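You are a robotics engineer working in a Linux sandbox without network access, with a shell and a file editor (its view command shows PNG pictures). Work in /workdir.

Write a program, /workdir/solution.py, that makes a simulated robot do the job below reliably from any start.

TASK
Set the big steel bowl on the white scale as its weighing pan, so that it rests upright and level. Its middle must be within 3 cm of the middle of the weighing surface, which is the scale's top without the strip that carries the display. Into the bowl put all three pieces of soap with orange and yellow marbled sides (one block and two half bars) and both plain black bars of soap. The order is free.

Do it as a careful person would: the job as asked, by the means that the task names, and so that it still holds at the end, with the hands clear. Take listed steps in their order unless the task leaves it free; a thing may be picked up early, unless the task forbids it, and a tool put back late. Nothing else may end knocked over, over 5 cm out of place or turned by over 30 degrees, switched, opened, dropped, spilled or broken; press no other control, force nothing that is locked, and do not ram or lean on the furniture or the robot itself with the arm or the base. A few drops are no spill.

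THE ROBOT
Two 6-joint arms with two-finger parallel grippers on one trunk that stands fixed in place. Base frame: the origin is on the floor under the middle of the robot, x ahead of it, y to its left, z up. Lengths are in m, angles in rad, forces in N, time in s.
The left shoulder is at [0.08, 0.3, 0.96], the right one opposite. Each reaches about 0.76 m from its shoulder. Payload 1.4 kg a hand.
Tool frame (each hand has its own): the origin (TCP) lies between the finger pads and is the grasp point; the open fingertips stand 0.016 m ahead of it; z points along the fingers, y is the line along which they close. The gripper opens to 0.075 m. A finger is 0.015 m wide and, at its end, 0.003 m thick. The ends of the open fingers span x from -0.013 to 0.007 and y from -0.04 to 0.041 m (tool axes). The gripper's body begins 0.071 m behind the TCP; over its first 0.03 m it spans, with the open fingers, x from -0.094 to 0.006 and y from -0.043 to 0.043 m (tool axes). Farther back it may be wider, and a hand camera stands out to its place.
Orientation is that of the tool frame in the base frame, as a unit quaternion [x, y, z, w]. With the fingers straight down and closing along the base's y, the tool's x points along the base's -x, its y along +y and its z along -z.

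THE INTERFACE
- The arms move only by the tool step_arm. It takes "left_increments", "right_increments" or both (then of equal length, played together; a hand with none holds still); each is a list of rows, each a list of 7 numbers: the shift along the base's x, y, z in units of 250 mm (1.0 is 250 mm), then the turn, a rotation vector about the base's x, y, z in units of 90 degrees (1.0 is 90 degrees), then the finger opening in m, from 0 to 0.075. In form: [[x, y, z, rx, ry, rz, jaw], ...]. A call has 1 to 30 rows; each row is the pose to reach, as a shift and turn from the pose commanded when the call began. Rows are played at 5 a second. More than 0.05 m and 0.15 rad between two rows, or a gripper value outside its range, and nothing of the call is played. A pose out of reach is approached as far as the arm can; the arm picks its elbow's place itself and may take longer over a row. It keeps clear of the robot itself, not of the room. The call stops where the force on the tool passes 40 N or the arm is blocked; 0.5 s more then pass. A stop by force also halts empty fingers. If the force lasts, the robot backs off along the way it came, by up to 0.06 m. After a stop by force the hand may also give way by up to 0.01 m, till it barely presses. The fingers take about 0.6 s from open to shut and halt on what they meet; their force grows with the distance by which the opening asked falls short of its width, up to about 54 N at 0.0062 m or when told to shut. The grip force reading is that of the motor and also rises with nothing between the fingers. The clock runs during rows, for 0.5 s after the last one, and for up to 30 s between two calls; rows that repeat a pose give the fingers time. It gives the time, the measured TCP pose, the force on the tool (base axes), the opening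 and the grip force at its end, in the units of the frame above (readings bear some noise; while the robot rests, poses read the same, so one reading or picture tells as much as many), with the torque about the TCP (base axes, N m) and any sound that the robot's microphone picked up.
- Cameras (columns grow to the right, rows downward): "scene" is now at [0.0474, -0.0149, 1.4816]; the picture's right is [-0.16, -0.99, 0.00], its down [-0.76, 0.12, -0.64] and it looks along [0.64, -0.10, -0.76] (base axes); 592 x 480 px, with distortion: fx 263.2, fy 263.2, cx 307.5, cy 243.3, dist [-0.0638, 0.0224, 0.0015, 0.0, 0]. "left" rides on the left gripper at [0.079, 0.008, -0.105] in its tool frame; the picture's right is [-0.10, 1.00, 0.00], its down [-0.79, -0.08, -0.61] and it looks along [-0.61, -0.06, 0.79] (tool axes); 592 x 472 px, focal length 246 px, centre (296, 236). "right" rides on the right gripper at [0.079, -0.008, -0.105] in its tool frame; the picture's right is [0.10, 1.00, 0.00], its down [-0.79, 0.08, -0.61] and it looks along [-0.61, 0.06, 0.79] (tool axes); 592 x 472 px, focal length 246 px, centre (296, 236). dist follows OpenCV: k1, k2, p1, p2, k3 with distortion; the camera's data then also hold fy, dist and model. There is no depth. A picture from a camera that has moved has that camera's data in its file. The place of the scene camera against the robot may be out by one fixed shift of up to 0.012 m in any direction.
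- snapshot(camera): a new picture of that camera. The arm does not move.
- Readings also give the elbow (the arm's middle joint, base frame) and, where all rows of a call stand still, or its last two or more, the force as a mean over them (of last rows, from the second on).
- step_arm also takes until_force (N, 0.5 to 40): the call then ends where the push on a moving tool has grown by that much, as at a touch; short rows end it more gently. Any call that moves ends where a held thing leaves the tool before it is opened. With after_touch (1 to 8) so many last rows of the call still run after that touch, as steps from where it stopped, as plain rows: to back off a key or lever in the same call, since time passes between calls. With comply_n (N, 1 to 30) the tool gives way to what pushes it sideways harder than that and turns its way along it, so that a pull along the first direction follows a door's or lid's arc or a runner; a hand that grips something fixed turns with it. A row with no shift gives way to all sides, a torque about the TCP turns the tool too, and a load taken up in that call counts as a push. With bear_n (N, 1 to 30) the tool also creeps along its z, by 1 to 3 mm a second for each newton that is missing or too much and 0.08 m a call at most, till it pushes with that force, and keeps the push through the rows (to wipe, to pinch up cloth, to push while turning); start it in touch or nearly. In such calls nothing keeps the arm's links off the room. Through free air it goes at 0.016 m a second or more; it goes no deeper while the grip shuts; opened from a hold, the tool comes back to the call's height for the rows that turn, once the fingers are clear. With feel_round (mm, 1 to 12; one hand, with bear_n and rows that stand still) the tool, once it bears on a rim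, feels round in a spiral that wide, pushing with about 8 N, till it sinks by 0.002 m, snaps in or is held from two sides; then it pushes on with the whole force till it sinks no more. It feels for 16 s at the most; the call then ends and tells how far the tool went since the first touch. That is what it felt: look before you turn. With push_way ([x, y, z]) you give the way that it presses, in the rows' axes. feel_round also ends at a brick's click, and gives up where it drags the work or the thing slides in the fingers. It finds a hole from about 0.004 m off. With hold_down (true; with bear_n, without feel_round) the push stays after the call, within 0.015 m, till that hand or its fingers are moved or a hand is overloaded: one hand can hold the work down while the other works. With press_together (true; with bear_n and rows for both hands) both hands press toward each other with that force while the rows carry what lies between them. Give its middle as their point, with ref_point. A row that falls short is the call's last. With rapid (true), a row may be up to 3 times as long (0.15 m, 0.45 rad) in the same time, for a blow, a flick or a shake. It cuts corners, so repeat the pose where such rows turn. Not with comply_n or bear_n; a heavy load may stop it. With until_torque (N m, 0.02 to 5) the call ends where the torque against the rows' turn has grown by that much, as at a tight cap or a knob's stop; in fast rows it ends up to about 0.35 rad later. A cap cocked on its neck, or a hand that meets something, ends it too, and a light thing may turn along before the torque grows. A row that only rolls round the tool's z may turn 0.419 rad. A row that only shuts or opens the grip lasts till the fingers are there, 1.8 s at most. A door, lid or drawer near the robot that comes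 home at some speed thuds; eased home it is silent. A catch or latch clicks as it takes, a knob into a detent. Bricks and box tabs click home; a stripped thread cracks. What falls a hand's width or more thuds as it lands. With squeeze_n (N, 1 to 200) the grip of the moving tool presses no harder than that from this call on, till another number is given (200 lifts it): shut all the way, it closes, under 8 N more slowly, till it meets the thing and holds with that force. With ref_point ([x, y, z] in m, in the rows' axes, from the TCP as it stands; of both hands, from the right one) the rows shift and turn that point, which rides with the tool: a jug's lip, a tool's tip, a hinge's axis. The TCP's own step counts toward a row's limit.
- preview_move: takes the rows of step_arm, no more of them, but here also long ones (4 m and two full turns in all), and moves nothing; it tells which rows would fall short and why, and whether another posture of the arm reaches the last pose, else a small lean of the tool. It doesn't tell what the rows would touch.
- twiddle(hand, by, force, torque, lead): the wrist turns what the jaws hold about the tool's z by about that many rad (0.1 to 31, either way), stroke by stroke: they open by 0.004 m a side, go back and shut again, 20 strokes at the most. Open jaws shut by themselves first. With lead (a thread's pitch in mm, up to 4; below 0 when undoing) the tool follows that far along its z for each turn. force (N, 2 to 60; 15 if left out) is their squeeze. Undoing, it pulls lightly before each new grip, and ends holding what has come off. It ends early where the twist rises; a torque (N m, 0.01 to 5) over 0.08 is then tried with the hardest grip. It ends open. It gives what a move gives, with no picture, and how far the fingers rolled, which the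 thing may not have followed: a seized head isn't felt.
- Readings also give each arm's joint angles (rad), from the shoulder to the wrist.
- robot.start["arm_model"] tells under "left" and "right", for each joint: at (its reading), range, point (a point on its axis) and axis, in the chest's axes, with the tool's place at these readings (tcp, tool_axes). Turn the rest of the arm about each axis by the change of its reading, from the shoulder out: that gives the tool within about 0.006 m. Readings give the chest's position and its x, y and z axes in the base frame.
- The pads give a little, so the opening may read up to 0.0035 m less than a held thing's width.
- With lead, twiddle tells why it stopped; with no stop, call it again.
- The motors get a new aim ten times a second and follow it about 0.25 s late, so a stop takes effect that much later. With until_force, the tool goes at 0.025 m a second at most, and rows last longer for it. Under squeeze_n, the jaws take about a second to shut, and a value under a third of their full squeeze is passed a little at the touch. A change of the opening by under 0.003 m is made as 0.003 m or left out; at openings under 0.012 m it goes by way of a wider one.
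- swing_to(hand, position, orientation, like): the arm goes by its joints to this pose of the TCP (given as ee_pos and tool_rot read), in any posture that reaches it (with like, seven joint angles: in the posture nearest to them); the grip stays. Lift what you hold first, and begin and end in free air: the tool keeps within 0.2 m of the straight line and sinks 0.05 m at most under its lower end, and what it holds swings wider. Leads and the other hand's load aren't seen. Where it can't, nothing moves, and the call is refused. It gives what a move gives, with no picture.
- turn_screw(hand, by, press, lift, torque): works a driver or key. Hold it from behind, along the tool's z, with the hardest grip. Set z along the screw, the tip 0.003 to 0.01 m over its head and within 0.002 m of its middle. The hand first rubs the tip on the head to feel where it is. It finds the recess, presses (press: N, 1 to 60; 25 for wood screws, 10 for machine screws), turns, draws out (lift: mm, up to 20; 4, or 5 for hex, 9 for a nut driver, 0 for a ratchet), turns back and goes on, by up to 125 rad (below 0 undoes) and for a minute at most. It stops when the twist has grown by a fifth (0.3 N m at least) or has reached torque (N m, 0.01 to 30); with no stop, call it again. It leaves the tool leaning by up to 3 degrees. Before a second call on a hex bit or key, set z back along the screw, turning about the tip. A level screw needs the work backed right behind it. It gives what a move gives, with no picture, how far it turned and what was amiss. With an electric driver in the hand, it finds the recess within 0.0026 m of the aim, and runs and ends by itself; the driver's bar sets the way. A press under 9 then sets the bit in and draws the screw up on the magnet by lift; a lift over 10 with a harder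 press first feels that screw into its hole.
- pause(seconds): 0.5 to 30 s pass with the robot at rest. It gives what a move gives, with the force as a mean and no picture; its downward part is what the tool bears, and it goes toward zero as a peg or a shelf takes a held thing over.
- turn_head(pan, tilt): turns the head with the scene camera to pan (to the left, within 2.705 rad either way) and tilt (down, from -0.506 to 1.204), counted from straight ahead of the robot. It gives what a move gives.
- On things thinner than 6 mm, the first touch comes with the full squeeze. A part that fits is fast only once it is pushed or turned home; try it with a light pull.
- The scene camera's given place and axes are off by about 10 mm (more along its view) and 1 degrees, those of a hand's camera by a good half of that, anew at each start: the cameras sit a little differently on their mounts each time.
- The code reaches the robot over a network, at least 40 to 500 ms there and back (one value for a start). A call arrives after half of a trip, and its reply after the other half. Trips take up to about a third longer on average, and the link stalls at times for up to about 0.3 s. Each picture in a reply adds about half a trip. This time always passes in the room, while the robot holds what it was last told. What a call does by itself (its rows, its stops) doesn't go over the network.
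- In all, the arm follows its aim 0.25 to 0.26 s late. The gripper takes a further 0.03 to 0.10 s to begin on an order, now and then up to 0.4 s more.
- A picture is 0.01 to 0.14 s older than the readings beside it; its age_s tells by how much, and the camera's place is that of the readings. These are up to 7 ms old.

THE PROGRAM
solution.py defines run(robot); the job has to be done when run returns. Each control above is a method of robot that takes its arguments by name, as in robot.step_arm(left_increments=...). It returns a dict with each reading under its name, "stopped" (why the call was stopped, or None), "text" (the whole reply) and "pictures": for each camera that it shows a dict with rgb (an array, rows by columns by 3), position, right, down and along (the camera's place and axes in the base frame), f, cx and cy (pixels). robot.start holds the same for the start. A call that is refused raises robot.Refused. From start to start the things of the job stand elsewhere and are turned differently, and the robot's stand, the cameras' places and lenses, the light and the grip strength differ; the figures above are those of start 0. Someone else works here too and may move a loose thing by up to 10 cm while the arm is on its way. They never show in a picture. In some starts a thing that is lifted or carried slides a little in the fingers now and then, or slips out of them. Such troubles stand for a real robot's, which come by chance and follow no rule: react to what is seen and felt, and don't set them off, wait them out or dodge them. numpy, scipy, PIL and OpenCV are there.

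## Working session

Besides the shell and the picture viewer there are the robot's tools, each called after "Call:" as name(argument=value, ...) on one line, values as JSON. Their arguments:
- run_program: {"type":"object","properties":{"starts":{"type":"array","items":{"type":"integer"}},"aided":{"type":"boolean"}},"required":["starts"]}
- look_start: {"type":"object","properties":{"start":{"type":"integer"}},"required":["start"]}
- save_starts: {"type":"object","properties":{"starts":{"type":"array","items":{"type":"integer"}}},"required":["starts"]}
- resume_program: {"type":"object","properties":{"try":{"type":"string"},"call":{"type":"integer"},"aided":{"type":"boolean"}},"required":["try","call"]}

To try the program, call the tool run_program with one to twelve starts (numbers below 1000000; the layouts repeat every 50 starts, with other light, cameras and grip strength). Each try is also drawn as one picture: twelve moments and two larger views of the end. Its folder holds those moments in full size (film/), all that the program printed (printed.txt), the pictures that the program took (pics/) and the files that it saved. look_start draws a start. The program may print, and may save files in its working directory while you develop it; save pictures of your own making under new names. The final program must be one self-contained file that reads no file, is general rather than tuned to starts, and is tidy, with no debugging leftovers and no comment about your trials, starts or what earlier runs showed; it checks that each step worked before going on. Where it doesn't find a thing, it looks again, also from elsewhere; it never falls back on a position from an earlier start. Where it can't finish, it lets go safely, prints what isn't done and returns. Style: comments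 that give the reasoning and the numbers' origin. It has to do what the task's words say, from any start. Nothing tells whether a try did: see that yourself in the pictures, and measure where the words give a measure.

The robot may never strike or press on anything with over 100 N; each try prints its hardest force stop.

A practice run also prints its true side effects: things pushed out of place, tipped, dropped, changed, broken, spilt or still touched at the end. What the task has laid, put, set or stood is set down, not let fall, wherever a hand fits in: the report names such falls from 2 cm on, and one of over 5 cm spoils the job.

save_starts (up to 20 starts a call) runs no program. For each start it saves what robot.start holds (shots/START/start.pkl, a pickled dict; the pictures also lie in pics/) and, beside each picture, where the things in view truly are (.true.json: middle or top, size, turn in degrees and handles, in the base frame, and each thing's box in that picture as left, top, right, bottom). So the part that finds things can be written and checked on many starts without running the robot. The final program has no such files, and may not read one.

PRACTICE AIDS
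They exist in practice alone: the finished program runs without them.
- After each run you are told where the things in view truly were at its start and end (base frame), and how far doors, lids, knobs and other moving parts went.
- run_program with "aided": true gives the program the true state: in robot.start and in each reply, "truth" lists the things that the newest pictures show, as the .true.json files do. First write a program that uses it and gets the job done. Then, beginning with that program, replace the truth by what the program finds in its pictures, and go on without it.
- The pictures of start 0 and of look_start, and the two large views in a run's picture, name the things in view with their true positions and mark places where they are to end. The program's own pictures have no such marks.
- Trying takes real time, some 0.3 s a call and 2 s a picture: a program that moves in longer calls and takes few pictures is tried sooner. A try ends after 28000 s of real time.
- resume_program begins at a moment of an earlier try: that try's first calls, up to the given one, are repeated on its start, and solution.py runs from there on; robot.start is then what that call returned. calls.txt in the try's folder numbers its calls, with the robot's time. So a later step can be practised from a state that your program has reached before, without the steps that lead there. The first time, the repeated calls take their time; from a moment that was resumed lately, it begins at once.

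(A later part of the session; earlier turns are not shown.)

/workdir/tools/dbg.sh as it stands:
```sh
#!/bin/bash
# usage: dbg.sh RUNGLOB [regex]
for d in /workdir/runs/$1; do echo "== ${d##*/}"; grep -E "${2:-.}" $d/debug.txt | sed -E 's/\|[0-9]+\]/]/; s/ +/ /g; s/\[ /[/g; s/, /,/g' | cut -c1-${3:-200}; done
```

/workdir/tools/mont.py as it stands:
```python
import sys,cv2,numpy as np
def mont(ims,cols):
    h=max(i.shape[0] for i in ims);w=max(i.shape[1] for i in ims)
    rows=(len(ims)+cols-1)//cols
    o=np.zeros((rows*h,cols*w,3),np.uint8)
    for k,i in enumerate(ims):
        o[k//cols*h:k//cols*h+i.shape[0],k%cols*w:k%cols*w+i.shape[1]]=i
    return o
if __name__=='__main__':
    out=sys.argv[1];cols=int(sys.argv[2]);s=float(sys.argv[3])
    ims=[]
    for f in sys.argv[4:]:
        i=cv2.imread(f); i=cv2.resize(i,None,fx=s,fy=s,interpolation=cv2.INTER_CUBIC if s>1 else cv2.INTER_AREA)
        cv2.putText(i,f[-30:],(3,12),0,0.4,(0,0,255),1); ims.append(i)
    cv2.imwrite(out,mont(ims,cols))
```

Call:
run_program(starts=[66,67,64,38,52,70,71,72], aided=true)

```text
start 66: the program ran to its end; ended at 455 s after 285 calls; force stops 0; side effects: none; picture: runs/030_start66/film.png
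truly, at the start (base frame, m): steel mixing bowl middle [0.514, -0.351, 0.922], turned 110.0 degrees; kitchen scale pan top [0.512, -0.08, 0.878], turned 90.0 degrees; marbled soap half bar middle [0.446, 0.21, 0.916], turned -90.0 degrees; marbled soap half bar middle [0.445, 0.209, 0.879], turned -90.0 degrees; marbled soap bar middle [0.425, 0.301, 0.904], turned 103.0 degrees; tar soap bar middle [0.49, 0.067, 0.9], turned -90.0 degrees; tar soap bar middle [0.486, 0.061, 0.873], turned -90.0 degrees; clay soap bar middle [0.508, 0.364, 0.893], turned -90.0 degrees; plain soap bar middle [0.527, 0.241, 0.873], turned -90.0 degrees; plain soap bar middle [0.527, 0.24, 0.9], turned -90.0 degrees; clay soap bar middle [0.53, 0.364, 0.893], turned -90.0 degrees; plain soap bar middle [0.529, 0.223, 0.929], turned -90.0 degrees; rose soap bar middle [0.552, 0.365, 0.893], turned -90.0 degrees; rose soap bar middle [0.572, 0.364, 0.892], turned -90.0 degrees; sage soap bar middle [0.595, 0.26, 0.893], turned -90.0 degrees; rose soap bar middle [0.595, 0.364, 0.892], turned -90.0 degrees
truly, at the end (base frame, m): steel mixing bowl middle [0.51, -0.076, 0.94], turned 110.0 degrees; marbled soap half bar middle [0.492, -0.092, 0.9], turned 151.0 degrees; marbled soap half bar middle [0.546, -0.044, 0.92], turned 145.0 degrees; marbled soap bar middle [0.521, -0.067, 0.901], turned -142.0 degrees; tar soap bar middle [0.495, -0.088, 0.931], turned -30.0 degrees; tar soap bar middle [0.533, -0.051, 0.957], turned -28.0 degrees; clay soap bar middle [0.508, 0.364, 0.893], turned -90.0 degrees; clay soap bar middle [0.53, 0.364, 0.893], turned -90.0 degrees; rose soap bar middle [0.552, 0.365, 0.893], turned -90.0 degrees; rose soap bar middle [0.572, 0.364, 0.892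], turned -90.0 degrees; rose soap bar middle [0.595, 0.364, 0.892], turned -90.0 degrees; plain soap bar middle [0.529, 0.223, 0.929], turned -90.0 degrees; plain soap bar middle [0.527, 0.24, 0.9], turned -90.0 degrees; plain soap bar middle [0.527, 0.241, 0.873], turned -90.0 degrees; rose soap bar middle [0.621, 0.365, 0.893], turned -90.0 degrees
truly, parts that move: press lever turns from 0 (shut) to 90 (open) degrees: -0 at the start, -0 to -0 on the way, -0 at the end; press ram slides from 0 (shut) to 38 (open) mm: -0 at the start, -0 to -0 on the way, -0 at the end; kitchen scale tare button slides from 0 (shut) to 2 (open) mm: -0 at the start, -0 to -0 on the way, -0 at the end
The bowl stands on the scale with all five pieces of soap in it.

start 67: the program ran to its end; ended at 527 s after 316 calls; force stops 0; side effects: none; picture: runs/030_start67/film.png
truly, at the start (base frame, m): steel mixing bowl middle [0.64, -0.31, 0.922], turned -90.0 degrees; kitchen scale pan top [0.612, -0.08, 0.878], turned 90.0 degrees; marbled soap half bar middle [0.546, 0.21, 0.916], turned -90.0 degrees; marbled soap half bar middle [0.545, 0.209, 0.879], turned -90.0 degrees; marbled soap bar middle [0.534, 0.304, 0.904], turned 164.0 degrees; tar soap bar middle [0.59, 0.067, 0.9], turned -90.0 degrees; tar soap bar middle [0.586, 0.061, 0.873], turned -90.0 degrees; clay soap bar middle [0.608, 0.364, 0.893], turned -90.0 degrees; plain soap bar middle [0.627, 0.241, 0.873], turned -90.0 degrees; plain soap bar middle [0.627, 0.24, 0.9], turned -90.0 degrees; clay soap bar middle [0.63, 0.364, 0.893], turned -90.0 degrees; plain soap bar middle [0.629, 0.223, 0.929], turned -90.0 degrees; rose soap bar middle [0.652, 0.365, 0.893], turned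 -90.0 degrees; rose soap bar middle [0.672, 0.364, 0.892], turned -90.0 degrees; sage soap bar middle [0.695, 0.26, 0.893], turned -90.0 degrees; rose soap bar middle [0.695, 0.364, 0.892], turned -90.0 degrees
truly, at the end (base frame, m): steel mixing bowl middle [0.609, -0.073, 0.94], turned -89.0 degrees; marbled soap half bar middle [0.652, -0.056, 0.915], turned 104.0 degrees; marbled soap bar middle [0.594, -0.087, 0.902], turned 44.0 degrees; tar soap bar middle [0.578, -0.043, 0.943], turned -41.0 degrees; tar soap bar middle [0.552, -0.054, 0.964], turned -32.0 degrees; clay soap bar middle [0.608, 0.364, 0.893], turned -90.0 degrees; clay soap bar middle [0.63, 0.364, 0.893], turned -90.0 degrees
truly, parts that move: kitchen scale tare button slides from 0 (shut) to 2 (open) mm: -0 at the start, -0 to -0 on the way, -0 at the end; press ram slides from 0 (shut) to 38 (open) mm: -0 at the start, -0 to -0 on the way, -0 at the end; press lever turns from 0 (shut) to 90 (open) degrees: -0 at the start, -0 to -0 on the way, -0 at the end
Looking again, because the load slipped out of the fingers.
Looking again, because the load slipped out of the fingers.
The bowl stands on the scale with all five pieces of soap in it.

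start 64: the program ran to its end; ended at 381 s after 241 calls; force stops 0; side effects: marbled soap half bar was let fall 4 cm into its place; picture: runs/030_start64/film.png
truly, at the start (base frame, m): steel mixing bowl middle [0.523, -0.377, 0.922], turned -7.0 degrees; kitchen scale pan top [0.512, -0.03, 0.878], turned 90.0 degrees; marbled soap half bar middle [0.446, 0.26, 0.916], turned -90.0 degrees; marbled soap half bar middle [0.445, 0.259, 0.879], turned -90.0 degrees; marbled soap bar middle [0.438, 0.412, 0.904], turned -83.0 degrees; tar soap bar middle [0.49, 0.117, 0.9], turned -90.0 degrees; tar soap bar middle [0.486, 0.111, 0.873], turned -90.0 degrees; plain soap bar middle [0.527, 0.291, 0.873], turned -90.0 degrees; plain soap bar middle [0.527, 0.29, 0.9], turned -90.0 degrees; plain soap bar middle [0.529, 0.273, 0.929], turned -90.0 degrees; clay soap bar middle [0.508, 0.414, 0.893], turned -90.0 degrees; clay soap bar middle [0.53, 0.414, 0.893], turned -90.0 degrees; rose soap bar middle [0.552, 0.415, 0.893], turned -90.0 degrees; sage soap bar middle [0.595, 0.31, 0.893], turned -90.0 degrees; rose soap bar middle [0.572, 0.414, 0.892], turned -90.0 degrees; charcoal soap bar middle [0.579, 0.199, 0.893], turned -90.0 degrees
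truly, at the end (base frame, m): steel mixing bowl middle [0.514, -0.027, 0.94], turned -8.0 degrees; marbled soap half bar middle [0.53, 0.012, 0.905], turned 168.0 degrees; marbled soap half bar middle [0.494, -0.055, 0.91], turned 170.0 degrees; marbled soap bar middle [0.513, -0.028, 0.898], turned 64.0 degrees; tar soap bar middle [0.499, -0.029, 0.941], turned -22.0 degrees; tar soap bar middle [0.542, 0.021, 0.938], turned -29.0 degrees; clay soap bar middle [0.508, 0.414, 0.893], turned -90.0 degrees; clay soap bar middle [0.53, 0.414, 0.893], turned -90.0 degrees; rose soap bar middle [0.552, 0.415, 0.893], turned -90.0 degrees; rose soap bar middle [0.572, 0.414, 0.892], turned -90.0 degrees; plain soap bar middle [0.529, 0.273, 0.929], turned -90.0 degrees; plain soap bar middle [0.527, 0.29, 0.9], turned -90.0 degrees; rose soap bar middle [0.595, 0.414, 0.892], turned -90.0 degrees; plain soap bar middle [0.527, 0.291, 0.873], turned -90.0 degrees; rose soap bar middle [0.621, 0.415, 0.893], turned -90.0 degrees; sage soap bar middle [0.595, 0.31, 0.893], turned -90.0 degrees
truly, parts that move: kitchen scale tare button slides from 0 (shut) to 2 (open) mm: -0 at the start, -0 to -0 on the way, -0 at the end; press ram slides from 0 (shut) to 38 (open) mm: -0 at the start, -0 to -0 on the way, -0 at the end; press lever turns from 0 (shut) to 90 (open) degrees: -0 at the start, -0 to -0 on the way, -0 at the end
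The bowl stands on the scale with all five pieces of soap in it.

start 38: the program ran to its end; ended at 504 s after 322 calls; force stops 0; side effects: crumb on the floor; crumb was pushed out of place; picture: runs/030_start38/film.png
truly, at the start (base frame, m): steel mixing bowl middle [0.576, -0.316, 0.922], turned 4.0 degrees; kitchen scale pan top [0.562, -0.03, 0.878], turned 90.0 degrees; marbled soap half bar middle [0.496, 0.26, 0.916], turned -90.0 degrees; marbled soap half bar middle [0.495, 0.259, 0.879], turned -90.0 degrees; marbled soap bar middle [0.475, 0.395, 0.904], turned 97.0 degrees; tar soap bar middle [0.54, 0.117, 0.9], turned -90.0 degrees; tar soap bar middle [0.536, 0.111, 0.873], turned -90.0 degrees; plain soap bar middle [0.577, 0.291, 0.873], turned -90.0 degrees; plain soap bar middle [0.577, 0.29, 0.9], turned -90.0 degrees; clay soap bar middle [0.558, 0.414, 0.893], turned -90.0 degrees; plain soap bar middle [0.579, 0.273, 0.929], turned -90.0 degrees; clay soap bar middle [0.58, 0.414, 0.893], turned -90.0 degrees; rose soap bar middle [0.602, 0.415, 0.893], turned -90.0 degrees; rose soap bar middle [0.622, 0.414, 0.892], turned -90.0 degrees; charcoal soap bar middle [0.629, 0.199, 0.893], turned -90.0 degrees; sage soap bar middle [0.645, 0.31, 0.893], turned -90.0 degrees
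truly, at the end (base frame, m): steel mixing bowl middle [0.563, -0.03, 0.94], turned 5.0 degrees; marbled soap half bar middle [0.577, 0.007, 0.903], turned -32.0 degrees; marbled soap half bar middle [0.546, -0.066, 0.913], turned 174.0 degrees; marbled soap bar middle [0.555, -0.029, 0.901], turned -111.0 degrees; tar soap bar middle [0.551, -0.019, 0.935], turned -26.0 degrees; tar soap bar middle [0.601, 0.012, 0.94], turned -32.0 degrees; clay soap bar middle [0.558, 0.414, 0.893], turned -90.0 degrees; clay soap bar middle [0.58, 0.414, 0.893], turned -90.0 degrees; rose soap bar middle [0.602, 0.415, 0.893], turned -90.0 degrees; plain soap bar middle [0.579, 0.273, 0.929], turned -90.0 degrees; plain soap bar middle [0.577, 0.29, 0.9], turned -90.0 degrees; rose soap bar middle [0.622, 0.414, 0.892], turned -90.0 degrees; plain soap bar middle [0.577, 0.291, 0.873], turned -90.0 degrees; rose soap bar middle [0.645, 0.414, 0.892], turned -90.0 degrees
truly, parts that move: press lever turns from 0 (shut) to 90 (open) degrees: -0 at the start, -0 to -0 on the way, -0 at the end; press ram slides from 0 (shut) to 38 (open) mm: -0 at the start, -0 to -0 on the way, -0 at the end; kitchen scale tare button slides from 0 (shut) to 2 (open) mm: -0 at the start, -0 to -0 on the way, -0 at the end
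Looking again, because the load slipped out of the fingers.
The bowl stands on the scale with all five pieces of soap in it.

start 52: the program ran to its end; ended at 408 s after 253 calls; force stops 0; side effects: none; picture: runs/030_start52/film.png
truly, at the start (base frame, m): steel mixing bowl middle [0.64, -0.31, 0.922], turned -90.0 degrees; kitchen scale pan top [0.612, -0.08, 0.878], turned 90.0 degrees; marbled soap half bar middle [0.546, 0.21, 0.916], turned -90.0 degrees; marbled soap half bar middle [0.545, 0.209, 0.879], turned -90.0 degrees; marbled soap bar middle [0.528, 0.323, 0.904], turned -43.0 degrees; tar soap bar middle [0.59, 0.067, 0.9], turned -90.0 degrees; tar soap bar middle [0.586, 0.061, 0.873], turned -90.0 degrees; clay soap bar middle [0.608, 0.364, 0.893], turned -90.0 degrees; plain soap bar middle [0.627, 0.241, 0.873], turned -90.0 degrees; plain soap bar middle [0.627, 0.24, 0.9], turned -90.0 degrees; clay soap bar middle [0.63, 0.364, 0.893], turned -90.0 degrees; plain soap bar middle [0.629, 0.223, 0.929], turned -90.0 degrees; rose soap bar middle [0.652, 0.365, 0.893], turned -90.0 degrees; rose soap bar middle [0.672, 0.364, 0.892], turned -90.0 degrees; sage soap bar middle [0.695, 0.26, 0.893], turned -90.0 degrees; rose soap bar middle [0.695, 0.364, 0.892], turned -90.0 degrees
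truly, at the end (base frame, m): steel mixing bowl middle [0.597, -0.072, 0.94], turned -84.0 degrees; marbled soap half bar middle [0.574, -0.092, 0.905], turned 155.0 degrees; marbled soap half bar middle [0.614, -0.048, 0.908], turned 157.0 degrees; marbled soap bar middle [0.598, -0.069, 0.902], turned 46.0 degrees; tar soap bar middle [0.601, -0.061, 0.942], turned -35.0 degrees; tar soap bar middle [0.595, -0.047, 0.97], turned -33.0 degrees; clay soap bar middle [0.608, 0.364, 0.893], turned -90.0 degrees
truly, parts that move: kitchen scale tare button slides from 0 (shut) to 2 (open) mm: -0 at the start, -0 to -0 on the way, -0 at the end; press lever turns from 0 (shut) to 90 (open) degrees: -0 at the start, -0 to -0 on the way, -0 at the end; press ram slides from 0 (shut) to 38 (open) mm: -0 at the start, -0 to -0 on the way, -0 at the end
The bowl stands on the scale with all five pieces of soap in it.

start 70: the program ran to its end; ended at 508 s after 310 calls; force stops 0; side effects: marbled soap half bar was let fall 2 cm into its place; picture: runs/030_start70/film.png
truly, at the start (base frame, m): steel mixing bowl middle [0.617, -0.443, 0.922], turned -167.0 degrees; kitchen scale pan top [0.612, -0.13, 0.878], turned 90.0 degrees; marbled soap half bar middle [0.546, 0.16, 0.916], turned -90.0 degrees; marbled soap half bar middle [0.545, 0.159, 0.879], turned -90.0 degrees; marbled soap bar middle [0.54, 0.308, 0.904], turned 50.0 degrees; tar soap bar middle [0.59, 0.017, 0.9], turned -90.0 degrees; tar soap bar middle [0.586, 0.011, 0.873], turned -90.0 degrees; clay soap bar middle [0.608, 0.314, 0.893], turned -90.0 degrees; clay soap bar middle [0.63, 0.314, 0.893], turned -90.0 degrees; plain soap bar middle [0.627, 0.191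, 0.873], turned -90.0 degrees; plain soap bar middle [0.627, 0.19, 0.9], turned -90.0 degrees; rose soap bar middle [0.652, 0.315, 0.893], turned -90.0 degrees; plain soap bar middle [0.629, 0.173, 0.929], turned -90.0 degrees; rose soap bar middle [0.672, 0.314, 0.892], turned -90.0 degrees; rose soap bar middle [0.695, 0.314, 0.892], turned -90.0 degrees; sage soap bar middle [0.695, 0.21, 0.893], turned -90.0 degrees
truly, at the end (base frame, m): steel mixing bowl middle [0.603, -0.123, 0.94], turned -150.0 degrees; marbled soap half bar middle [0.582, -0.114, 0.9], turned -129.0 degrees; marbled soap half bar middle [0.582, -0.092, 0.938], turned -178.0 degrees; marbled soap bar middle [0.617, -0.13, 0.904], turned -10.0 degrees; tar soap bar middle [0.602, -0.174, 0.937], turned -12.0 degrees; tar soap bar middle [0.581, -0.177, 0.96], turned -25.0 degrees; clay soap bar middle [0.608, 0.314, 0.893], turned -90.0 degrees
truly, parts that move: press ram slides from 0 (shut) to 38 (open) mm: -0 at the start, -0 to -0 on the way, -0 at the end; press lever turns from 0 (shut) to 90 (open) degrees: -0 at the start, -0 to -0 on the way, -0 at the end; kitchen scale tare button slides from 0 (shut) to 2 (open) mm: -0 at the start, -0 to -0 on the way, -0 at the end
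Looking again, because the marbled block is not where it was seen.
The bowl stands on the scale with all five pieces of soap in it.

start 71: the program ran to its end; ended at 562 s after 301 calls; force stops 0; side effects: none; picture: runs/030_start71/film.png
truly, at the start (base frame, m): steel mixing bowl middle [0.586, -0.374, 0.922], turned 0.0 degrees; kitchen scale pan top [0.562, -0.13, 0.878], turned 90.0 degrees; marbled soap half bar middle [0.496, 0.16, 0.916], turned -90.0 degrees; marbled soap half bar middle [0.495, 0.159, 0.879], turned -90.0 degrees; marbled soap bar middle [0.495, 0.282, 0.904], turned -42.0 degrees; tar soap bar middle [0.54, 0.017, 0.9], turned -90.0 degrees; tar soap bar middle [0.536, 0.011, 0.873], turned -90.0 degrees; clay soap bar middle [0.558, 0.314, 0.893], turned -90.0 degrees; clay soap bar middle [0.58, 0.314, 0.893], turned -90.0 degrees; plain soap bar middle [0.577, 0.191, 0.873], turned -90.0 degrees; plain soap bar middle [0.577, 0.19, 0.9], turned -90.0 degrees; rose soap bar middle [0.602, 0.315, 0.893], turned -90.0 degrees; plain soap bar middle [0.579, 0.173, 0.929], turned -90.0 degrees; rose soap bar middle [0.622, 0.314, 0.892], turned -90.0 degrees; kitchen scale middle [0.58, -0.13, 0.869], turned 90.0 degrees; rose soap bar middle [0.645, 0.314, 0.892], turned -90.0 degrees
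truly, at the end (base frame, m): steel mixing bowl middle [0.558, -0.126, 0.94], turned 1.0 degrees; marbled soap half bar middle [0.534, -0.155, 0.909], turned 152.0 degrees; marbled soap half bar middle [0.575, -0.111, 0.904], turned 153.0 degrees; marbled soap bar middle [0.552, -0.126, 0.902], turned 44.0 degrees; tar soap bar middle [0.568, -0.105, 0.938], turned -48.0 degrees; tar soap bar middle [0.55, -0.103, 0.967], turned -37.0 degrees; clay soap bar middle [0.558, 0.314, 0.893], turned -90.0 degrees; clay soap bar middle [0.58, 0.314, 0.893], turned -90.0 degrees; rose soap bar middle [0.602, 0.315, 0.893], turned -90.0 degrees; rose soap bar middle [0.622, 0.314, 0.892], turned -90.0 degrees
truly, parts that move: press lever turns from 0 (shut) to 90 (open) degrees: -0 at the start, -0 to -0 on the way, -0 at the end; press ram slides from 0 (shut) to 38 (open) mm: -0 at the start, -0 to -0 on the way, -0 at the end; kitchen scale tare button slides from 0 (shut) to 2 (open) mm: -0 at the start, -0 to -0 on the way, -0 at the end
Looking again, because the marbled half bar is not where it was seen.
The bowl stands on the scale with all five pieces of soap in it.

start 72: the program ran to its end; ended at 538 s after 288 calls; force stops 0; side effects: none; picture: runs/030_start72/film.png
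truly, at the start (base frame, m): steel mixing bowl middle [0.593, -0.378, 0.922], turned -1.0 degrees; kitchen scale pan top [0.562, -0.08, 0.878], turned 90.0 degrees; marbled soap half bar middle [0.496, 0.21, 0.916], turned -90.0 degrees; marbled soap half bar middle [0.495, 0.209, 0.879], turned -90.0 degrees; marbled soap bar middle [0.475, 0.362, 0.904], turned -113.0 degrees; tar soap bar middle [0.54, 0.067, 0.9], turned -90.0 degrees; tar soap bar middle [0.536, 0.061, 0.873], turned -90.0 degrees; clay soap bar middle [0.558, 0.364, 0.893], turned -90.0 degrees; plain soap bar middle [0.577, 0.241, 0.873], turned -90.0 degrees; plain soap bar middle [0.577, 0.24, 0.9], turned -90.0 degrees; clay soap bar middle [0.58, 0.364, 0.893], turned -90.0 degrees; plain soap bar middle [0.579, 0.223, 0.929], turned -90.0 degrees; rose soap bar middle [0.602, 0.365, 0.893], turned -90.0 degrees; rose soap bar middle [0.622, 0.364, 0.892], turned -90.0 degrees; sage soap bar middle [0.645, 0.26, 0.893], turned -90.0 degrees; rose soap bar middle [0.645, 0.364, 0.892], turned -90.0 degrees
truly, at the end (base frame, m): steel mixing bowl middle [0.557, -0.076, 0.94], turned 7.0 degrees; marbled soap half bar middle [0.592, -0.048, 0.915], turned 159.0 degrees; marbled soap half bar middle [0.538, -0.099, 0.906], turned 167.0 degrees; tar soap bar middle [0.526, -0.053, 0.938], turned -52.0 degrees; tar soap bar middle [0.536, -0.067, 0.966], turned -24.0 degrees; clay soap bar middle [0.558, 0.364, 0.893], turned -90.0 degrees; clay soap bar middle [0.58, 0.364, 0.893], turned -90.0 degrees; rose soap bar middle [0.602, 0.365, 0.893], turned -90.0 degrees; rose soap bar middle [0.622, 0.364, 0.892], turned -90.0 degrees
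truly, parts that move: press lever turns from 0 (shut) to 90 (open) degrees: -0 at the start, -0 to -0 on the way, -0 at the end; press ram slides from 0 (shut) to 38 (open) mm: -0 at the start, -0 to -0 on the way, -0 at the end; kitchen scale tare button slides from 0 (shut) to 2 (open) mm: -0 at the start, -0 to -0 on the way, -0 at the end
Looking again, because the load slipped out of the fingers.
Looking again, because the arm was stopped: stopped in row 1 (left hand): the held thing left the tool; the commanded pose is now the measured one.
The bowl stands on the scale with all five pieces of soap in it.
```

```bash
cd /workdir && tools/dbg.sh 030_start38 "SETBACK|SURVEY|truth|GRIP|took|lift|LAY|feel|miss|width|!!" 260; cat runs/030_start38/printed.txt | head
```

```text
== 030_start38
[4] SURVEY pan [547 -14 878] yaw -0.1 front -113 pile 0 bowl [14 -290 -18] lack[-21,145,874]90/27 lack[-21,145,900]90/27 half[-66,290,879]71/37 half[-66,290,916]71/37 ed b[-87,427,904]133/88
[4] truth steb[576,-316,922](4,0) kit [562,-30,878](90,None) marh[496,260,916](-90,0) marh[495,259,879](-90,0) marb[475,395,904](97,0) tarr[540,117,900](-90,0) tarr[536,111,873](-90,0)
[16] took 15
[17] peek took ('ste',[576,-312,923],5.0,0)
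[33] feel 14 lags 4 4 6 4 5 6 8 11 15 19 side [10 7 0]
[53] feel 15 lags 6 7 7 7 8 9 10 14 18 22 side [5 3 0]
[63] SURVEY pile 0 bowl [0 0 0] lack[-21,145,874]90/27 lack[-21,145,900]90/27 half[-66,290,879]71/37 half[-66,290,916]71/37 ed b[-87,427,904]131/88
[63] truth steb[563,-30,940](6,0) kit [562,-30,878](90,None) marh[496,260,916](-90,0) marh[495,259,879](-90,0) marb[475,395,904](97,0) tarr[541,119,900](-88,0) tarr[536,111,873](-90,0)
[63] GRIP marbled block rel [-1 1 30] p[459 414 934] head 132 tilt 14 bank 0 w 35 63 at [-87 427 904] 131 0.0 back [-0.099 0.112 0.989] cost 0.038
[66] GRIP marbled block rel [0 0 30] p[460 413 934] head 122 tilt 14 bank -1 w 42 70 at [-87 427 904] 123 0.0 back [-0.098 0.12 0.988] cost 0.038
[77] took 44
[78] peek took ('mar',[475,395,905],96.0,0)
[78] lift [24 0 40] from edge 50
[79] LAY p[-42 11 62] head -17 tilt 38 bank -1 mid [-18 4 44] back [-0.357 0.115 0.927] cost 0.050
[100] feel 10 lags 1 0 -1 -1 1 -2 -1 0 0 1 4 7 10 side [7 -5 3] above plan -5 range 12
[104] move miss [-2 -2 10] lead [-2 -1 10] slack 33
[105] move miss [1 0 -12] lead [-1 0 -2] slack 10
[109] SURVEY pile 1 bowl [1 0 0] lack[-21,145,874]90/27 lack[-21,145,900]90/27 half[-66,290,879]71/37 half[-66,290,916]71/37
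[109] GRIP marbled half bar rel [-8 -24 4] p[473 252 920] head 71 tilt 40 bank -5 w 22 50 at [-66 290 916] 71 0.0 back [-0.207 -0.36 0.91 ] cost 0.059
[122] took 22
[123] peek took ('mar',[495,260,917],-91.0,6)
[123] lift [12 0 40] from edge 59
[124] LAY p[-8 57 69] head -47 tilt 39 bank 12 mid [11 40 61] back [-0.259 0.169 0.951] cost 0.066
[125] !! stopped in row 8 (left hand): the held thing left the tool; the commanded pose is now the measured one ['heard: thud','stopped in row 8 (left hand): the held thing left the tool; the commanded pose is now the measured one']
[125] SETBACK the load slipped out of the fingers ['transfer','lay','travel','_dropplay','play'] [[484,202,1016],[250,-498,1104]]
[129] SURVEY pile 1 bowl [1 0 0] lack[-21,147,874]90/27 lack[-21,147,900]90/27 half[-66,290,878]72/37 half[-71,205,878]21/37
[129] truth steb[563,-30,940](6,0) marh[490,174,878](0,178) marh[495,259,879](-90,0) marb[556,-26,901](-109,90) tarr[541,119,900](-88,0) tarr[536,111,873](-90,0)
[129] GRIP marbled half bar rel [-24 -9 5] p[453 182 883] head 21 tilt 41 bank 0 w 22 50 at [-71 205 878] 21 0.0 back [-0.381 -0.149 0.912] cost 0.054
[132] GRIP marbled half bar rel [-24 -9 4] p[448 190 883] head 21 tilt 40 bank 0 w 22 50 at [-75 213 878] 20 0.0 back [-0.381 -0.145 0.913] cost 0.055
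[142] took 23
[143] peek took ('mar',[491,173,878],1.0,178)
[143] lift [12 4 40] from edge 50
[145] LAY p[-11 57 67] head -42 tilt 39 bank 11 mid [8 41 61] back [-0.276 0.155 0.949] cost 0.066
[168] feel 9 lags 0 -1 -1 -1 -1 -1 -1 -1 -1 0 2 6 9 side [6 -4 2] above plan -6 range 19
[174] move miss [-1 1 -5] lead [-1 0 5] slack 20
[178] SURVEY pile 2 bowl [1 0 0] lack[-21,145,874]90/27 lack[-21,145,900]90/27 half[-66,290,878]71/37
[178] GRIP marbled half bar rel [-8 -24 4] p[473 251 883] head 71 tilt 41 bank -5 w 22 50 at [-66 290 878] 71 0.0 back [-0.201 -0.358 0.912] cost 0.065
[191] took 21
[192] peek took ('mar',[496,259,880],-89.0,6)
[192] lift [12 0 40] from edge 59
[194] LAY p[-58 -23 66] head -21 tilt 40 bank -17 mid [-35 -32 59] back [-0.204 0.175 0.963] cost 0.071
[197] move miss [0 1 5] lead [0 -2 13] slack 15
[218] feel 10 lags 5 6 8 7 7 6 8 7 7 7 7 6 7 8 11 13 16 side [6 -4 2] above plan -16 range 22
[224] move miss [0 1 -7] lead [1 3 1] slack 19
[228] SURVEY pile 3 bowl [2 2 0] lack[-21,145,874]90/27 lack[-21,145,900]90/27
[228] GRIP black bar rel [0 25 10] p[526 156 910] head -77 tilt 43 bank 1 w 58 75 at [-21 145 900] 90 0.0 back [-0.108 0.388 0.915] cost 0.072
[244] took 60
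[245] peek took ('tar',[545,119,900],-80.0,0)
[245] lift [8 40 40] from edge 100
[247] move miss [2 0 6] lead [5 -1 7] slack 41
[247] LAY p[-42 20 71] head -24 tilt 41 bank -0 mid [-23 5 61] back [-0.25 0.114 0.962] cost 0.061
[267] feel 10 lags 1 1 1 1 1 2 2 2 3 5 8 7 11 side [6 -1 2] above plan 1 range 26
[271] move miss [-2 -1 9] lead [-1 0 9] slack 44
[276] SURVEY pile 4 bowl [1 -1 0] lack[-22,142,874]91/27
[276] GRIP black bar rel [-1 24 10] p[525 152 883] head -78 tilt 41 bank 3 w 58 75 at [-22 142 874] 91 0.0 back [-0.111 0.275 0.955] cost 0.100
[288] took 58
[289] peek took ('tar',[538,111,874],-83.0,1)
[289] lift [0 32 40] from edge 92
[291] LAY p[5 50 94] head -28 tilt 41 bank -0 mid [23 36 85] back [-0.457 0.242 0.856] cost 0.085
[313] feel 11 lags 0 -2 -1 0 1 2 0 -1 1 1 4 5 8 10 side [9 -4 6] above plan -13 range 17
[317] move miss [0 0 9] lead [1 4 8] slack 26
[322] SURVEY pile 5 bowl [1 -2 0] 
[322] truth steb[563,-30,940](5,0) marh[577,7,903](-32,127) marh[546,-66,913](174,30) marb[555,-29,901](-111,90) tarr[551,-19,935](-26,14) tarr[601,12,940](-32,53)
Looking again, because the load slipped out of the fingers.
The bowl stands on the scale with all five pieces of soap in it.
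```

View /workdir/runs/030_start38/film.png

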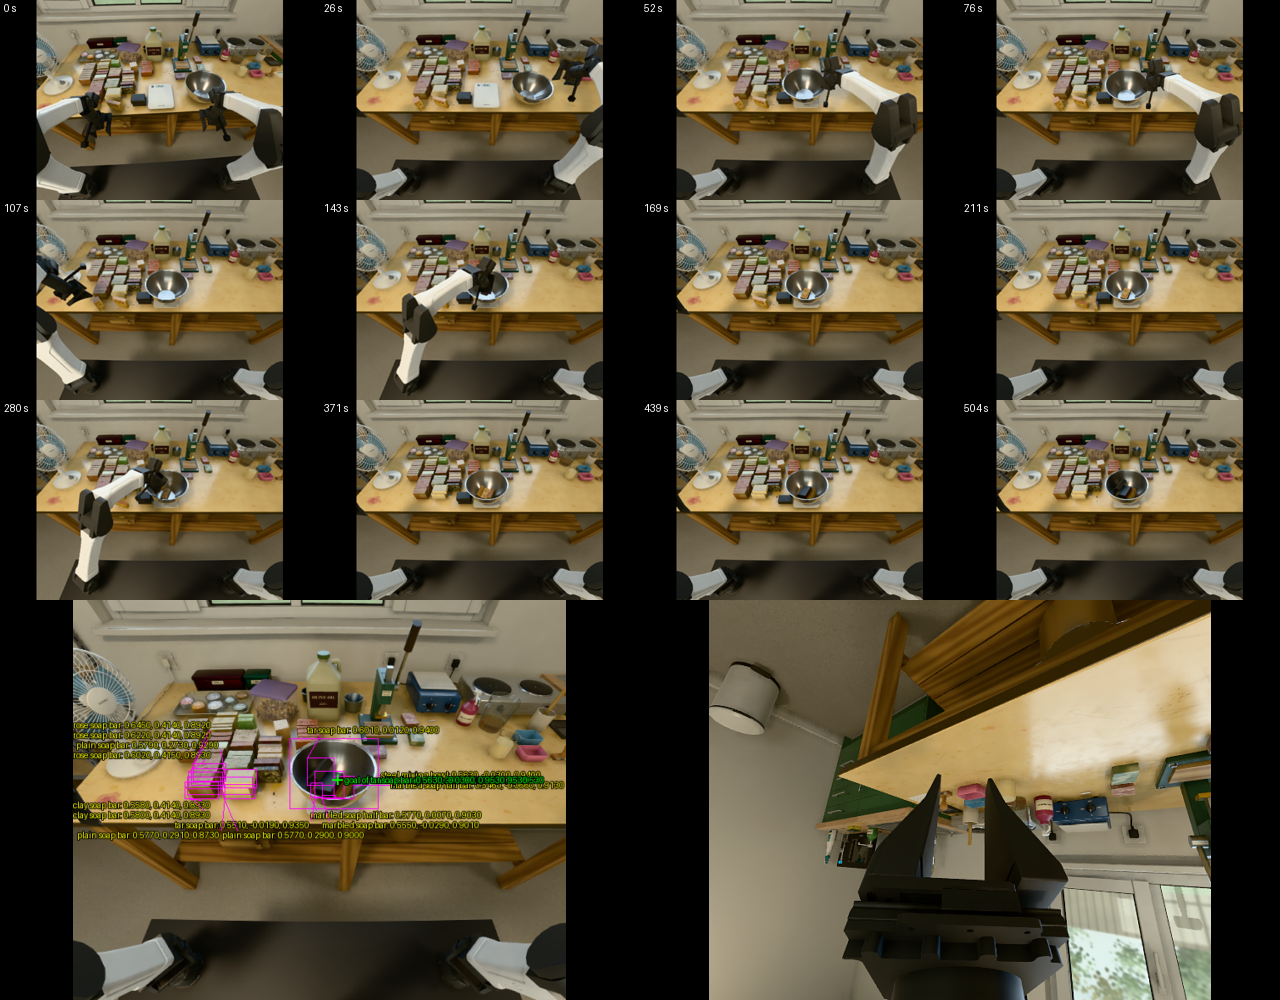

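```bash
cd /workdir && ls runs/030_start38/pics | grep scene | head -30; cat tools/lib.py | head -60; grep -il crumb runs/*/*.txt | head
```

```text
000_scene.json
000_scene.png
005_scene.json
005_scene.png
045_scene.json
045_scene.png
067_scene.json
067_scene.png
075_scene.json
075_scene.png
130_scene.json
130_scene.png
153_scene.json
153_scene.png
207_scene.json
207_scene.png
260_scene.json
260_scene.png
311_scene.json
311_scene.png
359_scene.json
359_scene.png
import sys,pickle,json,glob,time
sys.path.insert(0,'/workdir/tools')
from mont import mont
src=''.join(open(f).read() for f in sorted(glob.glob('/workdir/src/p?.py')))
open('/tmp/cat.py','w').write(src);exec(compile(src,'/tmp/cat.py','exec'))
np.set_printoptions(precision=3,suppress=True,linewidth=200)
def start(n): return pickle.load(open(f'/workdir/shots/{n}/start.pkl','rb'))
def truth(n):
    d=json.load(open(f'/workdir/shots/{n}/pics/000_scene.true.json'));return d if isinstance(d,list) else d['things']
def T(t,name): return [o for o in t if name in o['name']]
def bgr(v,s=1,g=1):
    return cv2.resize((255*np.clip(v.rgb[...,::-1],0,1)**g).astype(np.uint8),None,fx=s,fy=s,interpolation=cv2.INTER_CUBIC)
def seg(im,v,A,B,col,s=1):
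    a,b=[((v.pixels(np.array(P))+.5)*s-.5)*16 for P in(A,B)]
    for p,q in zip(a,b):
        if abs(np.r_[p,q]).max()<1e6:cv2.line(im,tuple(map(int,p)),tuple(map(int,q)),col,1,cv2.LINE_AA,4)
E12=[(a,b) for a in range(8) for b in range(a+1,8) if bin(a^b).count('1')==1]
def drawbox(im,v,b,col,s=1):
    C=b.corners();seg(im,v,C[[a for a,_ in E12]],C[[a for _,a in E12]],col,s)
def drawrim(im,v,foot,col,s=1):
    a=np.linspace(0,2*np.pi,80)
    for r in(RIM_OUTER,RIM_INNER):
        P=vector(r*np.cos(a),r*np.sin(a),RIM_HEIGHT)+foot;seg(im,v,P[:-1:2],P[1::2],col,s)
def true_room(t,bowl_on=True):
    pan=np.array(T(t,'pan')[0]['top']);o=pan*[1,1,0];k=[x for x in t if x['name']=='marbled soap bar'][0]
    P=[Box('marbled block',k['centre'],np.radians(k['yaw']+28+90),[.044,.036,.089]),
       Box('marbled half bar',o+[-.066,.29,.916],np.radians(72),[.091,.023,.038]),Box('marbled half bar',o+[-.067,.289,.879],np.radians(72),[.091,.023,.038]),
       Box('black bar',o+[-.022,.147,.9005],np.pi/2,[.088,.058,.027]),Box('black bar',o+[-.026,.141,.8735],np.pi/2,[.088,.058,.027])]
    b=np.array(T(t,'bowl')[0]['centre'])
    r=Room();r.front,r.scale,r.bowl,r.pieces=pan[0]-.114,Box('scale',o+[.018,0,.869],0,SCALE),Bowl(pan if bowl_on else [b[0],b[1],BENCH]),P;return r
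def true_stock(pan):
    o=pan*[1,1,0];return [Box('',o+[.016,.312,.901],0,[.06,.108,.082]),Box('',o+[.136,.444,.893],0,[.3,.09,.066]),Box('',o+[.205,.229,.893],0,[.3,.088,.066]),Box('',o+[.22,.34,.893],0,[.3,.09,.066])]
class Fake:
    def __init__(s,n): s.start=start(n)
def describe(R):
    z=R[:,2];return f'tilt {np.degrees(np.arccos(-z[2])):.0f}'
def parked():
    out=[]
    for d in sorted(glob.glob('/workdir/runs/012_start*')):
        L=pickle.load(open(d+'/log.pkl','rb'));n=int(d.split('start')[1]);out.append((n,L['scene']['pictures']['scene']))
    for n in(1,5,15):
        L=pickle.load(open(f'/workdir/runs/007_start{n}/log.pkl','rb'))
        out.append((n,[e for e in L[1:] if 'scene' in e.get('pictures',{})][0]['pictures']['scene']))
    return out
def unflat(o):
    if isinstance(o,dict) and '_c' in o:
        r=object.__new__(globals()[o['_c']]);r.__dict__.update({'Bowl':{'axes':np.eye(3)},'Room':{'background':None,'settled':[],'decoys':[]}}.get(o['_c'],{}));r.__dict__.update({k:unflat(v) for k,v in o.items() if k!='_c'})
        if 'yaw' in o:r.axes=about(2,o['yaw'])
        return r
    return [unflat(x) for x in o] if isinstance(o,list) else o
def log(d):
    L=pickle.load(open(d+'/log.pkl','rb'))
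    for e in L:
        e['run']=d
        for k in('room','piece'):
            if k in e:e[k]=unflat(e[k])
    return L
def view_of(e):
    if e['what']=='survey':
        v=View(e['pic']);v.axes=e.get('axes',v.axes);v.position=v.position+(0 if e['shift'] is None else e['shift']);return v
```

```bash
cd /workdir && python - <<'E'
import cv2,numpy as np
ims=[]
for n in ('075','130','153','207','260','359'):
    im=cv2.imread(f'runs/030_start38/pics/{n}_scene.png')[205:285,150:300]
    im=cv2.resize(im,None,fx=4,fy=4,interpolation=cv2.INTER_CUBIC);cv2.putText(im,n,(5,20),0,.7,(255,255,255),2);ims.append(im)
cv2.imwrite('view/a.png',np.vstack([np.hstack(ims[i:i+2]) for i in (0,2,4)]))
E
ls runs/030_start38/pics | grep -E "left.png" | tr '\n' ' '; ls runs/030_start38; grep -il crumb runs/*/*.txt runs/*/*.json 2>/dev/null | head; grep -rl crumb shots | head -3
```

```text
000_left.png 080_left.png 083_left.png 085_left.png 089_left.png 094_left.png 100_left.png 120_left.png 122_left.png 134_left.png 136_left.png 139_left.png 146_left.png 157_left.png 160_left.png 162_left.png 165_left.png 169_left.png 175_left.png 178_left.png 197_left.png 199_left.png 210_left.png 214_left.png 216_left.png 222_left.png 229_left.png 251_left.png 253_left.png 263_left.png 266_left.png 271_left.png 278_left.png 283_left.png 302_left.png 304_left.png 315_left.png 317_left.png 320_left.png 325_left.png 331_left.png 351_left.png 353_left.png calls.txt
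debug.txt
film
film.png
log.pkl
moves.pkl
pics
printed.txt
solution.py
shots/6/pics/000_scene.true.json
shots/6/pics/000_right.true.json
shots/6/pics/000_left.true.json
```

View /workdir/view/a.png

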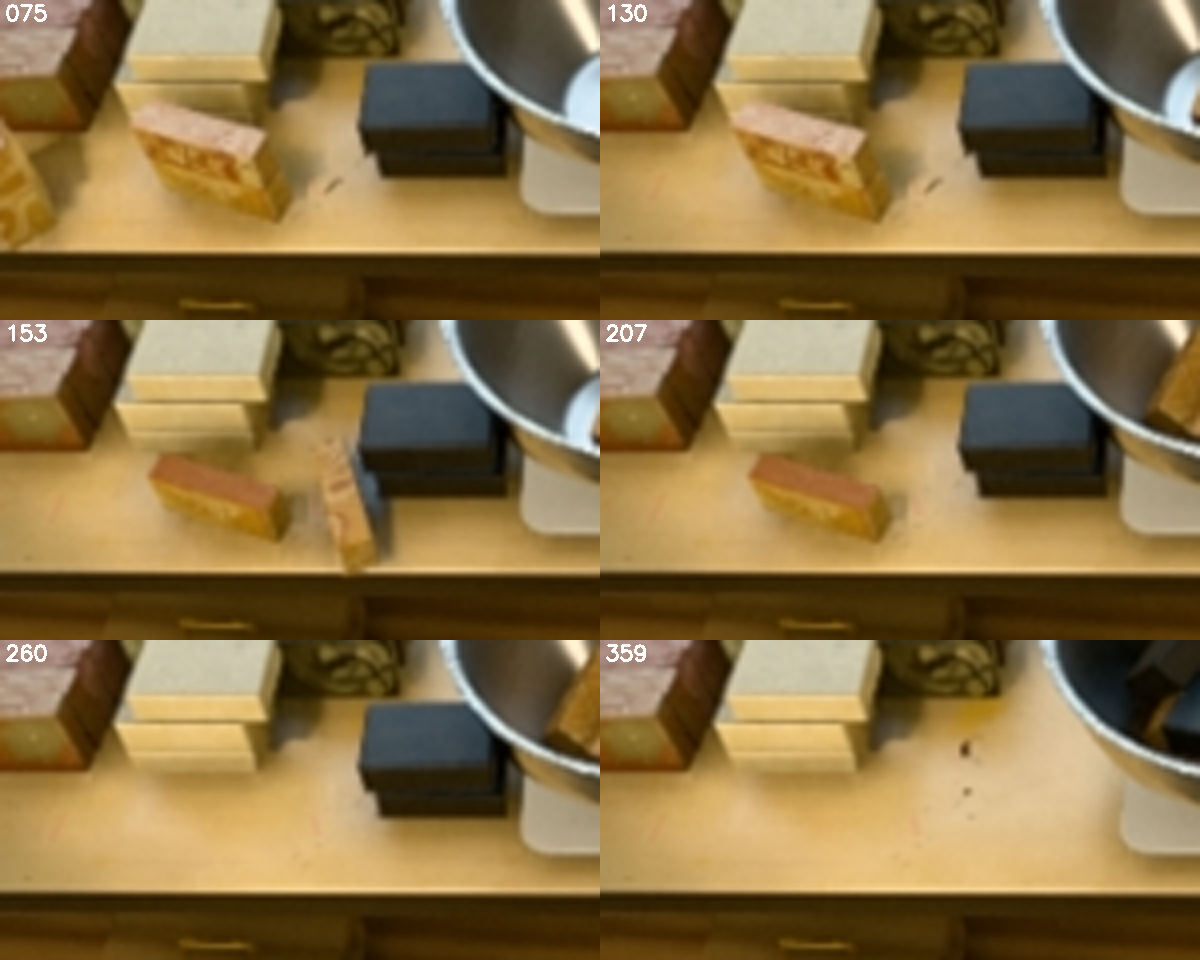

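```bash
cd /workdir && tools/dbg.sh 030_start72 "SETBACK|SURVEY|truth|GRIP|took|lift|LAY|feel|miss|width|!!|peek" 260 | sed -n 8,200p
```

```text
[42] feel 14 lags 6 5 6 7 9 12 16 20 side [9 5 0]
[48] peek release ('ste',[559,-77,942],7.0,2)
[50] peek released ('ste',[557,-77,940],7.0,0)
[54] SURVEY pile 0 bowl [-3 3 0] half[-66,291,879]73/37 half[-66,291,916]73/37 lack[-21,144,874]93/27 lack[-21,144,900]93/27 ed b[-86,446,904]2/88
[54] truth steb[557,-77,940](7,0) kit [562,-80,878](90,None) marh[496,210,916](-90,0) marh[495,209,879](-90,0) marb[475,362,904](-113,0) tarr[540,67,900](-90,0) tarr[536,61,873](-90,0)
[54] GRIP marbled block rel [0 0 30] p[468 365 934] head -81 tilt 15 bank 4 w 42 70 at [-86 446 904] 2 0.0 back [-0.073 -0.155 0.985] cost 0.041
[69] took 44
[70] peek took ('mar',[475,361,905],-117.0,3)
[70] lift [24 0 40] from edge 52
[71] LAY p[-28 34 63] head -34 tilt 39 bank 3 mid [-7 17 44] back [-0.36 0.209 0.909] cost 0.051
[90] feel 11 lags -2 -1 -1 -2 -2 -2 -3 -4 -2 1 4 6 9 side [7 -4 4] above plan -6 range 13
[91] peek release ('mar',[2,12,46],-79.0,55) believed [4 10 44] bowl ([557,-77,940],7.0,0)
[93] peek released ('mar',[1,4,23],-122.0,90)
[94] move miss [-1 0 10] lead [-1 0 11] slack 29
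[95] move miss [-2 -1 -10] lead [-3 0 1] slack 13
[99] SURVEY pile 1 bowl [-3 3 0] half[-66,291,879]73/37 half[-66,291,916]73/37 lack[-21,143,874]92/27 lack[-21,143,900]92/27
[99] GRIP marbled half bar rel [-7 -24 5] p[480 185 920] head 68 tilt 41 bank -8 w 22 50 at [-66 291 916] 73 0.0 back [-0.266 -0.335 0.904] cost 0.066
[114] took 22
[115] peek took ('mar',[496,209,917],-96.0,9)
[115] lift [8 0 40] from edge 57
[116] LAY p[13 57 66] head -66 tilt 40 bank 25 mid [25 35 60] back [-0.31 0.241 0.92 ] cost 0.074
[133] feel 11 lags -1 -1 0 -2 -2 2 4 7 10 side [7 -5 3] above plan 16 range 18
[134] peek release ('mar',[33,32,65],128.0,27) believed [26 32 80] bowl ([557,-76,940],7.0,0)
[136] peek released ('mar',[35,28,36],159.0,35)
[137] move miss [0 1 10] lead [1 0 10] slack 24
[142] SURVEY pile 2 bowl [-3 3 0] lack[-21,144,874]92/27 lack[-21,144,900]92/27 half[-64,291,878]70/37
[142] GRIP marbled half bar rel [-9 -24 5] p[481 185 883] head 70 tilt 41 bank -6 w 22 50 at [-64 291 878] 70 0.0 back [-0.234 -0.347 0.908] cost 0.064
[153] took 21
[154] peek took ('mar',[496,209,880],-89.0,6)
[154] lift [8 0 40] from edge 57
[155] move miss [2 0 5] lead [3 0 5] slack 27
[155] LAY p[-54 -16 68] head -22 tilt 41 bank -19 mid [-32 -26 62] back [-0.275 0.249 0.928] cost 0.072
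[173] feel 1 lags 0 0 0 1 0 1 1 1 0 1 0 1 1 side [1 0 0] above plan -13 range 18
[174] peek release ('mar',[-29,-28,52],179.0,18) believed [-26 -30 51] bowl ([557,-76,940],7.0,0)
[176] peek released ('mar',[-26,-29,36],171.0,23)
[177] move miss [-2 2 14] lead [-1 -2 11] slack 27
[182] SURVEY pile 3 bowl [-3 3 0] lack[-21,143,874]92/27 lack[-21,143,900]92/27
[182] GRIP black bar rel [-1 25 12] p[531 87 913] head -77 tilt 46 bank 0 w 58 75 at [-21 143 900] 92 0.0 back [-0.093 0.392 0.915] cost 0.070
[196] took 60
[197] peek took ('tar',[544,64,901],-80.0,0)
[197] lift [0 40 40] from edge 92
[199] !! stopped in row 3 (left hand): the held thing left the tool; the commanded pose is now the measured one ['stopped in row 3 (left hand): the held thing left the tool; the commanded pose is now the measured one']
[199] SETBACK the load slipped out of the fingers ['transfer','pick','lift','move','_dropplay','play'] [[533,125,955],[251,-501,1105]]
[200] !! stopped in row 1 (left hand): the held thing left the tool; the commanded pose is now the measured one ['stopped in row 1 (left hand): the held thing left the tool; the commanded pose is now the measured one']
[200] SETBACK the arm was stopped: stopped in row 1 (left hand): the held thing left the tool; the commanded pose is now the measured one ['survey','park','back_out','_dropplay','play'] [[532,125,955],[251,-501,1105]]
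[205] SURVEY pile 3 bowl [-3 3 0] lack[-24,128,874]89/27 lack[-25,216,889]100/27L
[205] truth steb[557,-76,940](7,0) marh[591,-48,915](160,35) marh[538,-99,907](167,7) marb[558,-72,901](-122,90) tarr[533,135,890](-79,21) tarr[536,61,873](-90,0)
[205] GRIP black bar rel [0 27 11] p[530 74 884] head -79 tilt 49 bank 4 w 58 75 at [-24 128 874] 89 0.0 back [-0.076 0.061 0.995] cost 0.241
[205] GRIP black bar rel [3 -15 19] p[531 120 908] head -76 tilt 27 bank 5 w 58 75 at [-25 216 889] 100 21.8 back [-0.134 0.206 0.969] cost 0.086
[209] GRIP black bar rel [4 -18 20] p[528 115 907] head -77 tilt 31 bank -1 w 58 75 at [-30 215 887] 100 22.7 back [-0.055 0.322 0.945] cost 0.106
[220] took 60
[221] peek took ('tar',[531,135,891],-78.0,21)
[221] lift [-20 4 40] from edge 65
[223] LAY p[-23 23 86] head -40 tilt 52 bank 0 mid [-28 29 59] back [-0.066 0.055 0.996] cost 0.066
[240] feel 12 lags 1 1 1 3 4 5 6 9 9 13 side [-1 -1 0] above plan 11 range 17
[241] peek release ('tar',[-33,31,71],-44.0,43) believed [-30 28 69] bowl ([557,-76,940],7.0,0)
[243] peek released ('tar',[-32,31,65],-43.0,42)
[244] move miss [-1 1 -6] lead [0 -1 1] slack 52
[245] move miss [1 0 -6] lead [2 -1 -4] slack 12
[249] SURVEY pile 4 bowl [-3 3 0] lack[-24,142,874]91/27
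[249] GRIP black bar rel [-1 21 9] p[529 82 882] head -78 tilt 44 bank 1 w 58 75 at [-24 142 874] 91 0.0 back [-0.072 0.292 0.954] cost 0.097
[261] took 58
[262] peek took ('tar',[538,60,874],-82.0,0)
[262] lift [0 32 40] from edge 90
[264] move miss [2 -2 7] lead [6 -3 19] slack 55
[264] LAY p[-38 16 87] head -23 tilt 44 bank 0 mid [-22 6 79] back [-0.415 0.174 0.893] cost 0.079
[279] feel 11 lags -1 0 -1 1 5 8 11 side [5 -3 3] above plan 27 range 28
[280] peek release ('tar',[-26,7,95],-23.0,3) believed [-25 5 109] bowl ([557,-76,940],7.0,0)
[282] peek released ('tar',[-21,9,88],-24.0,15)
[283] move miss [-2 -2 8] lead [-2 0 6] slack 33
[288] SURVEY pile 5 bowl [-3 3 0] 
[288] truth steb[557,-76,940](7,0) marh[592,-48,915](159,35) marh[538,-99,906](167,6) tarr[526,-53,938](-52,15) tarr[536,-67,966](-24,15)
```

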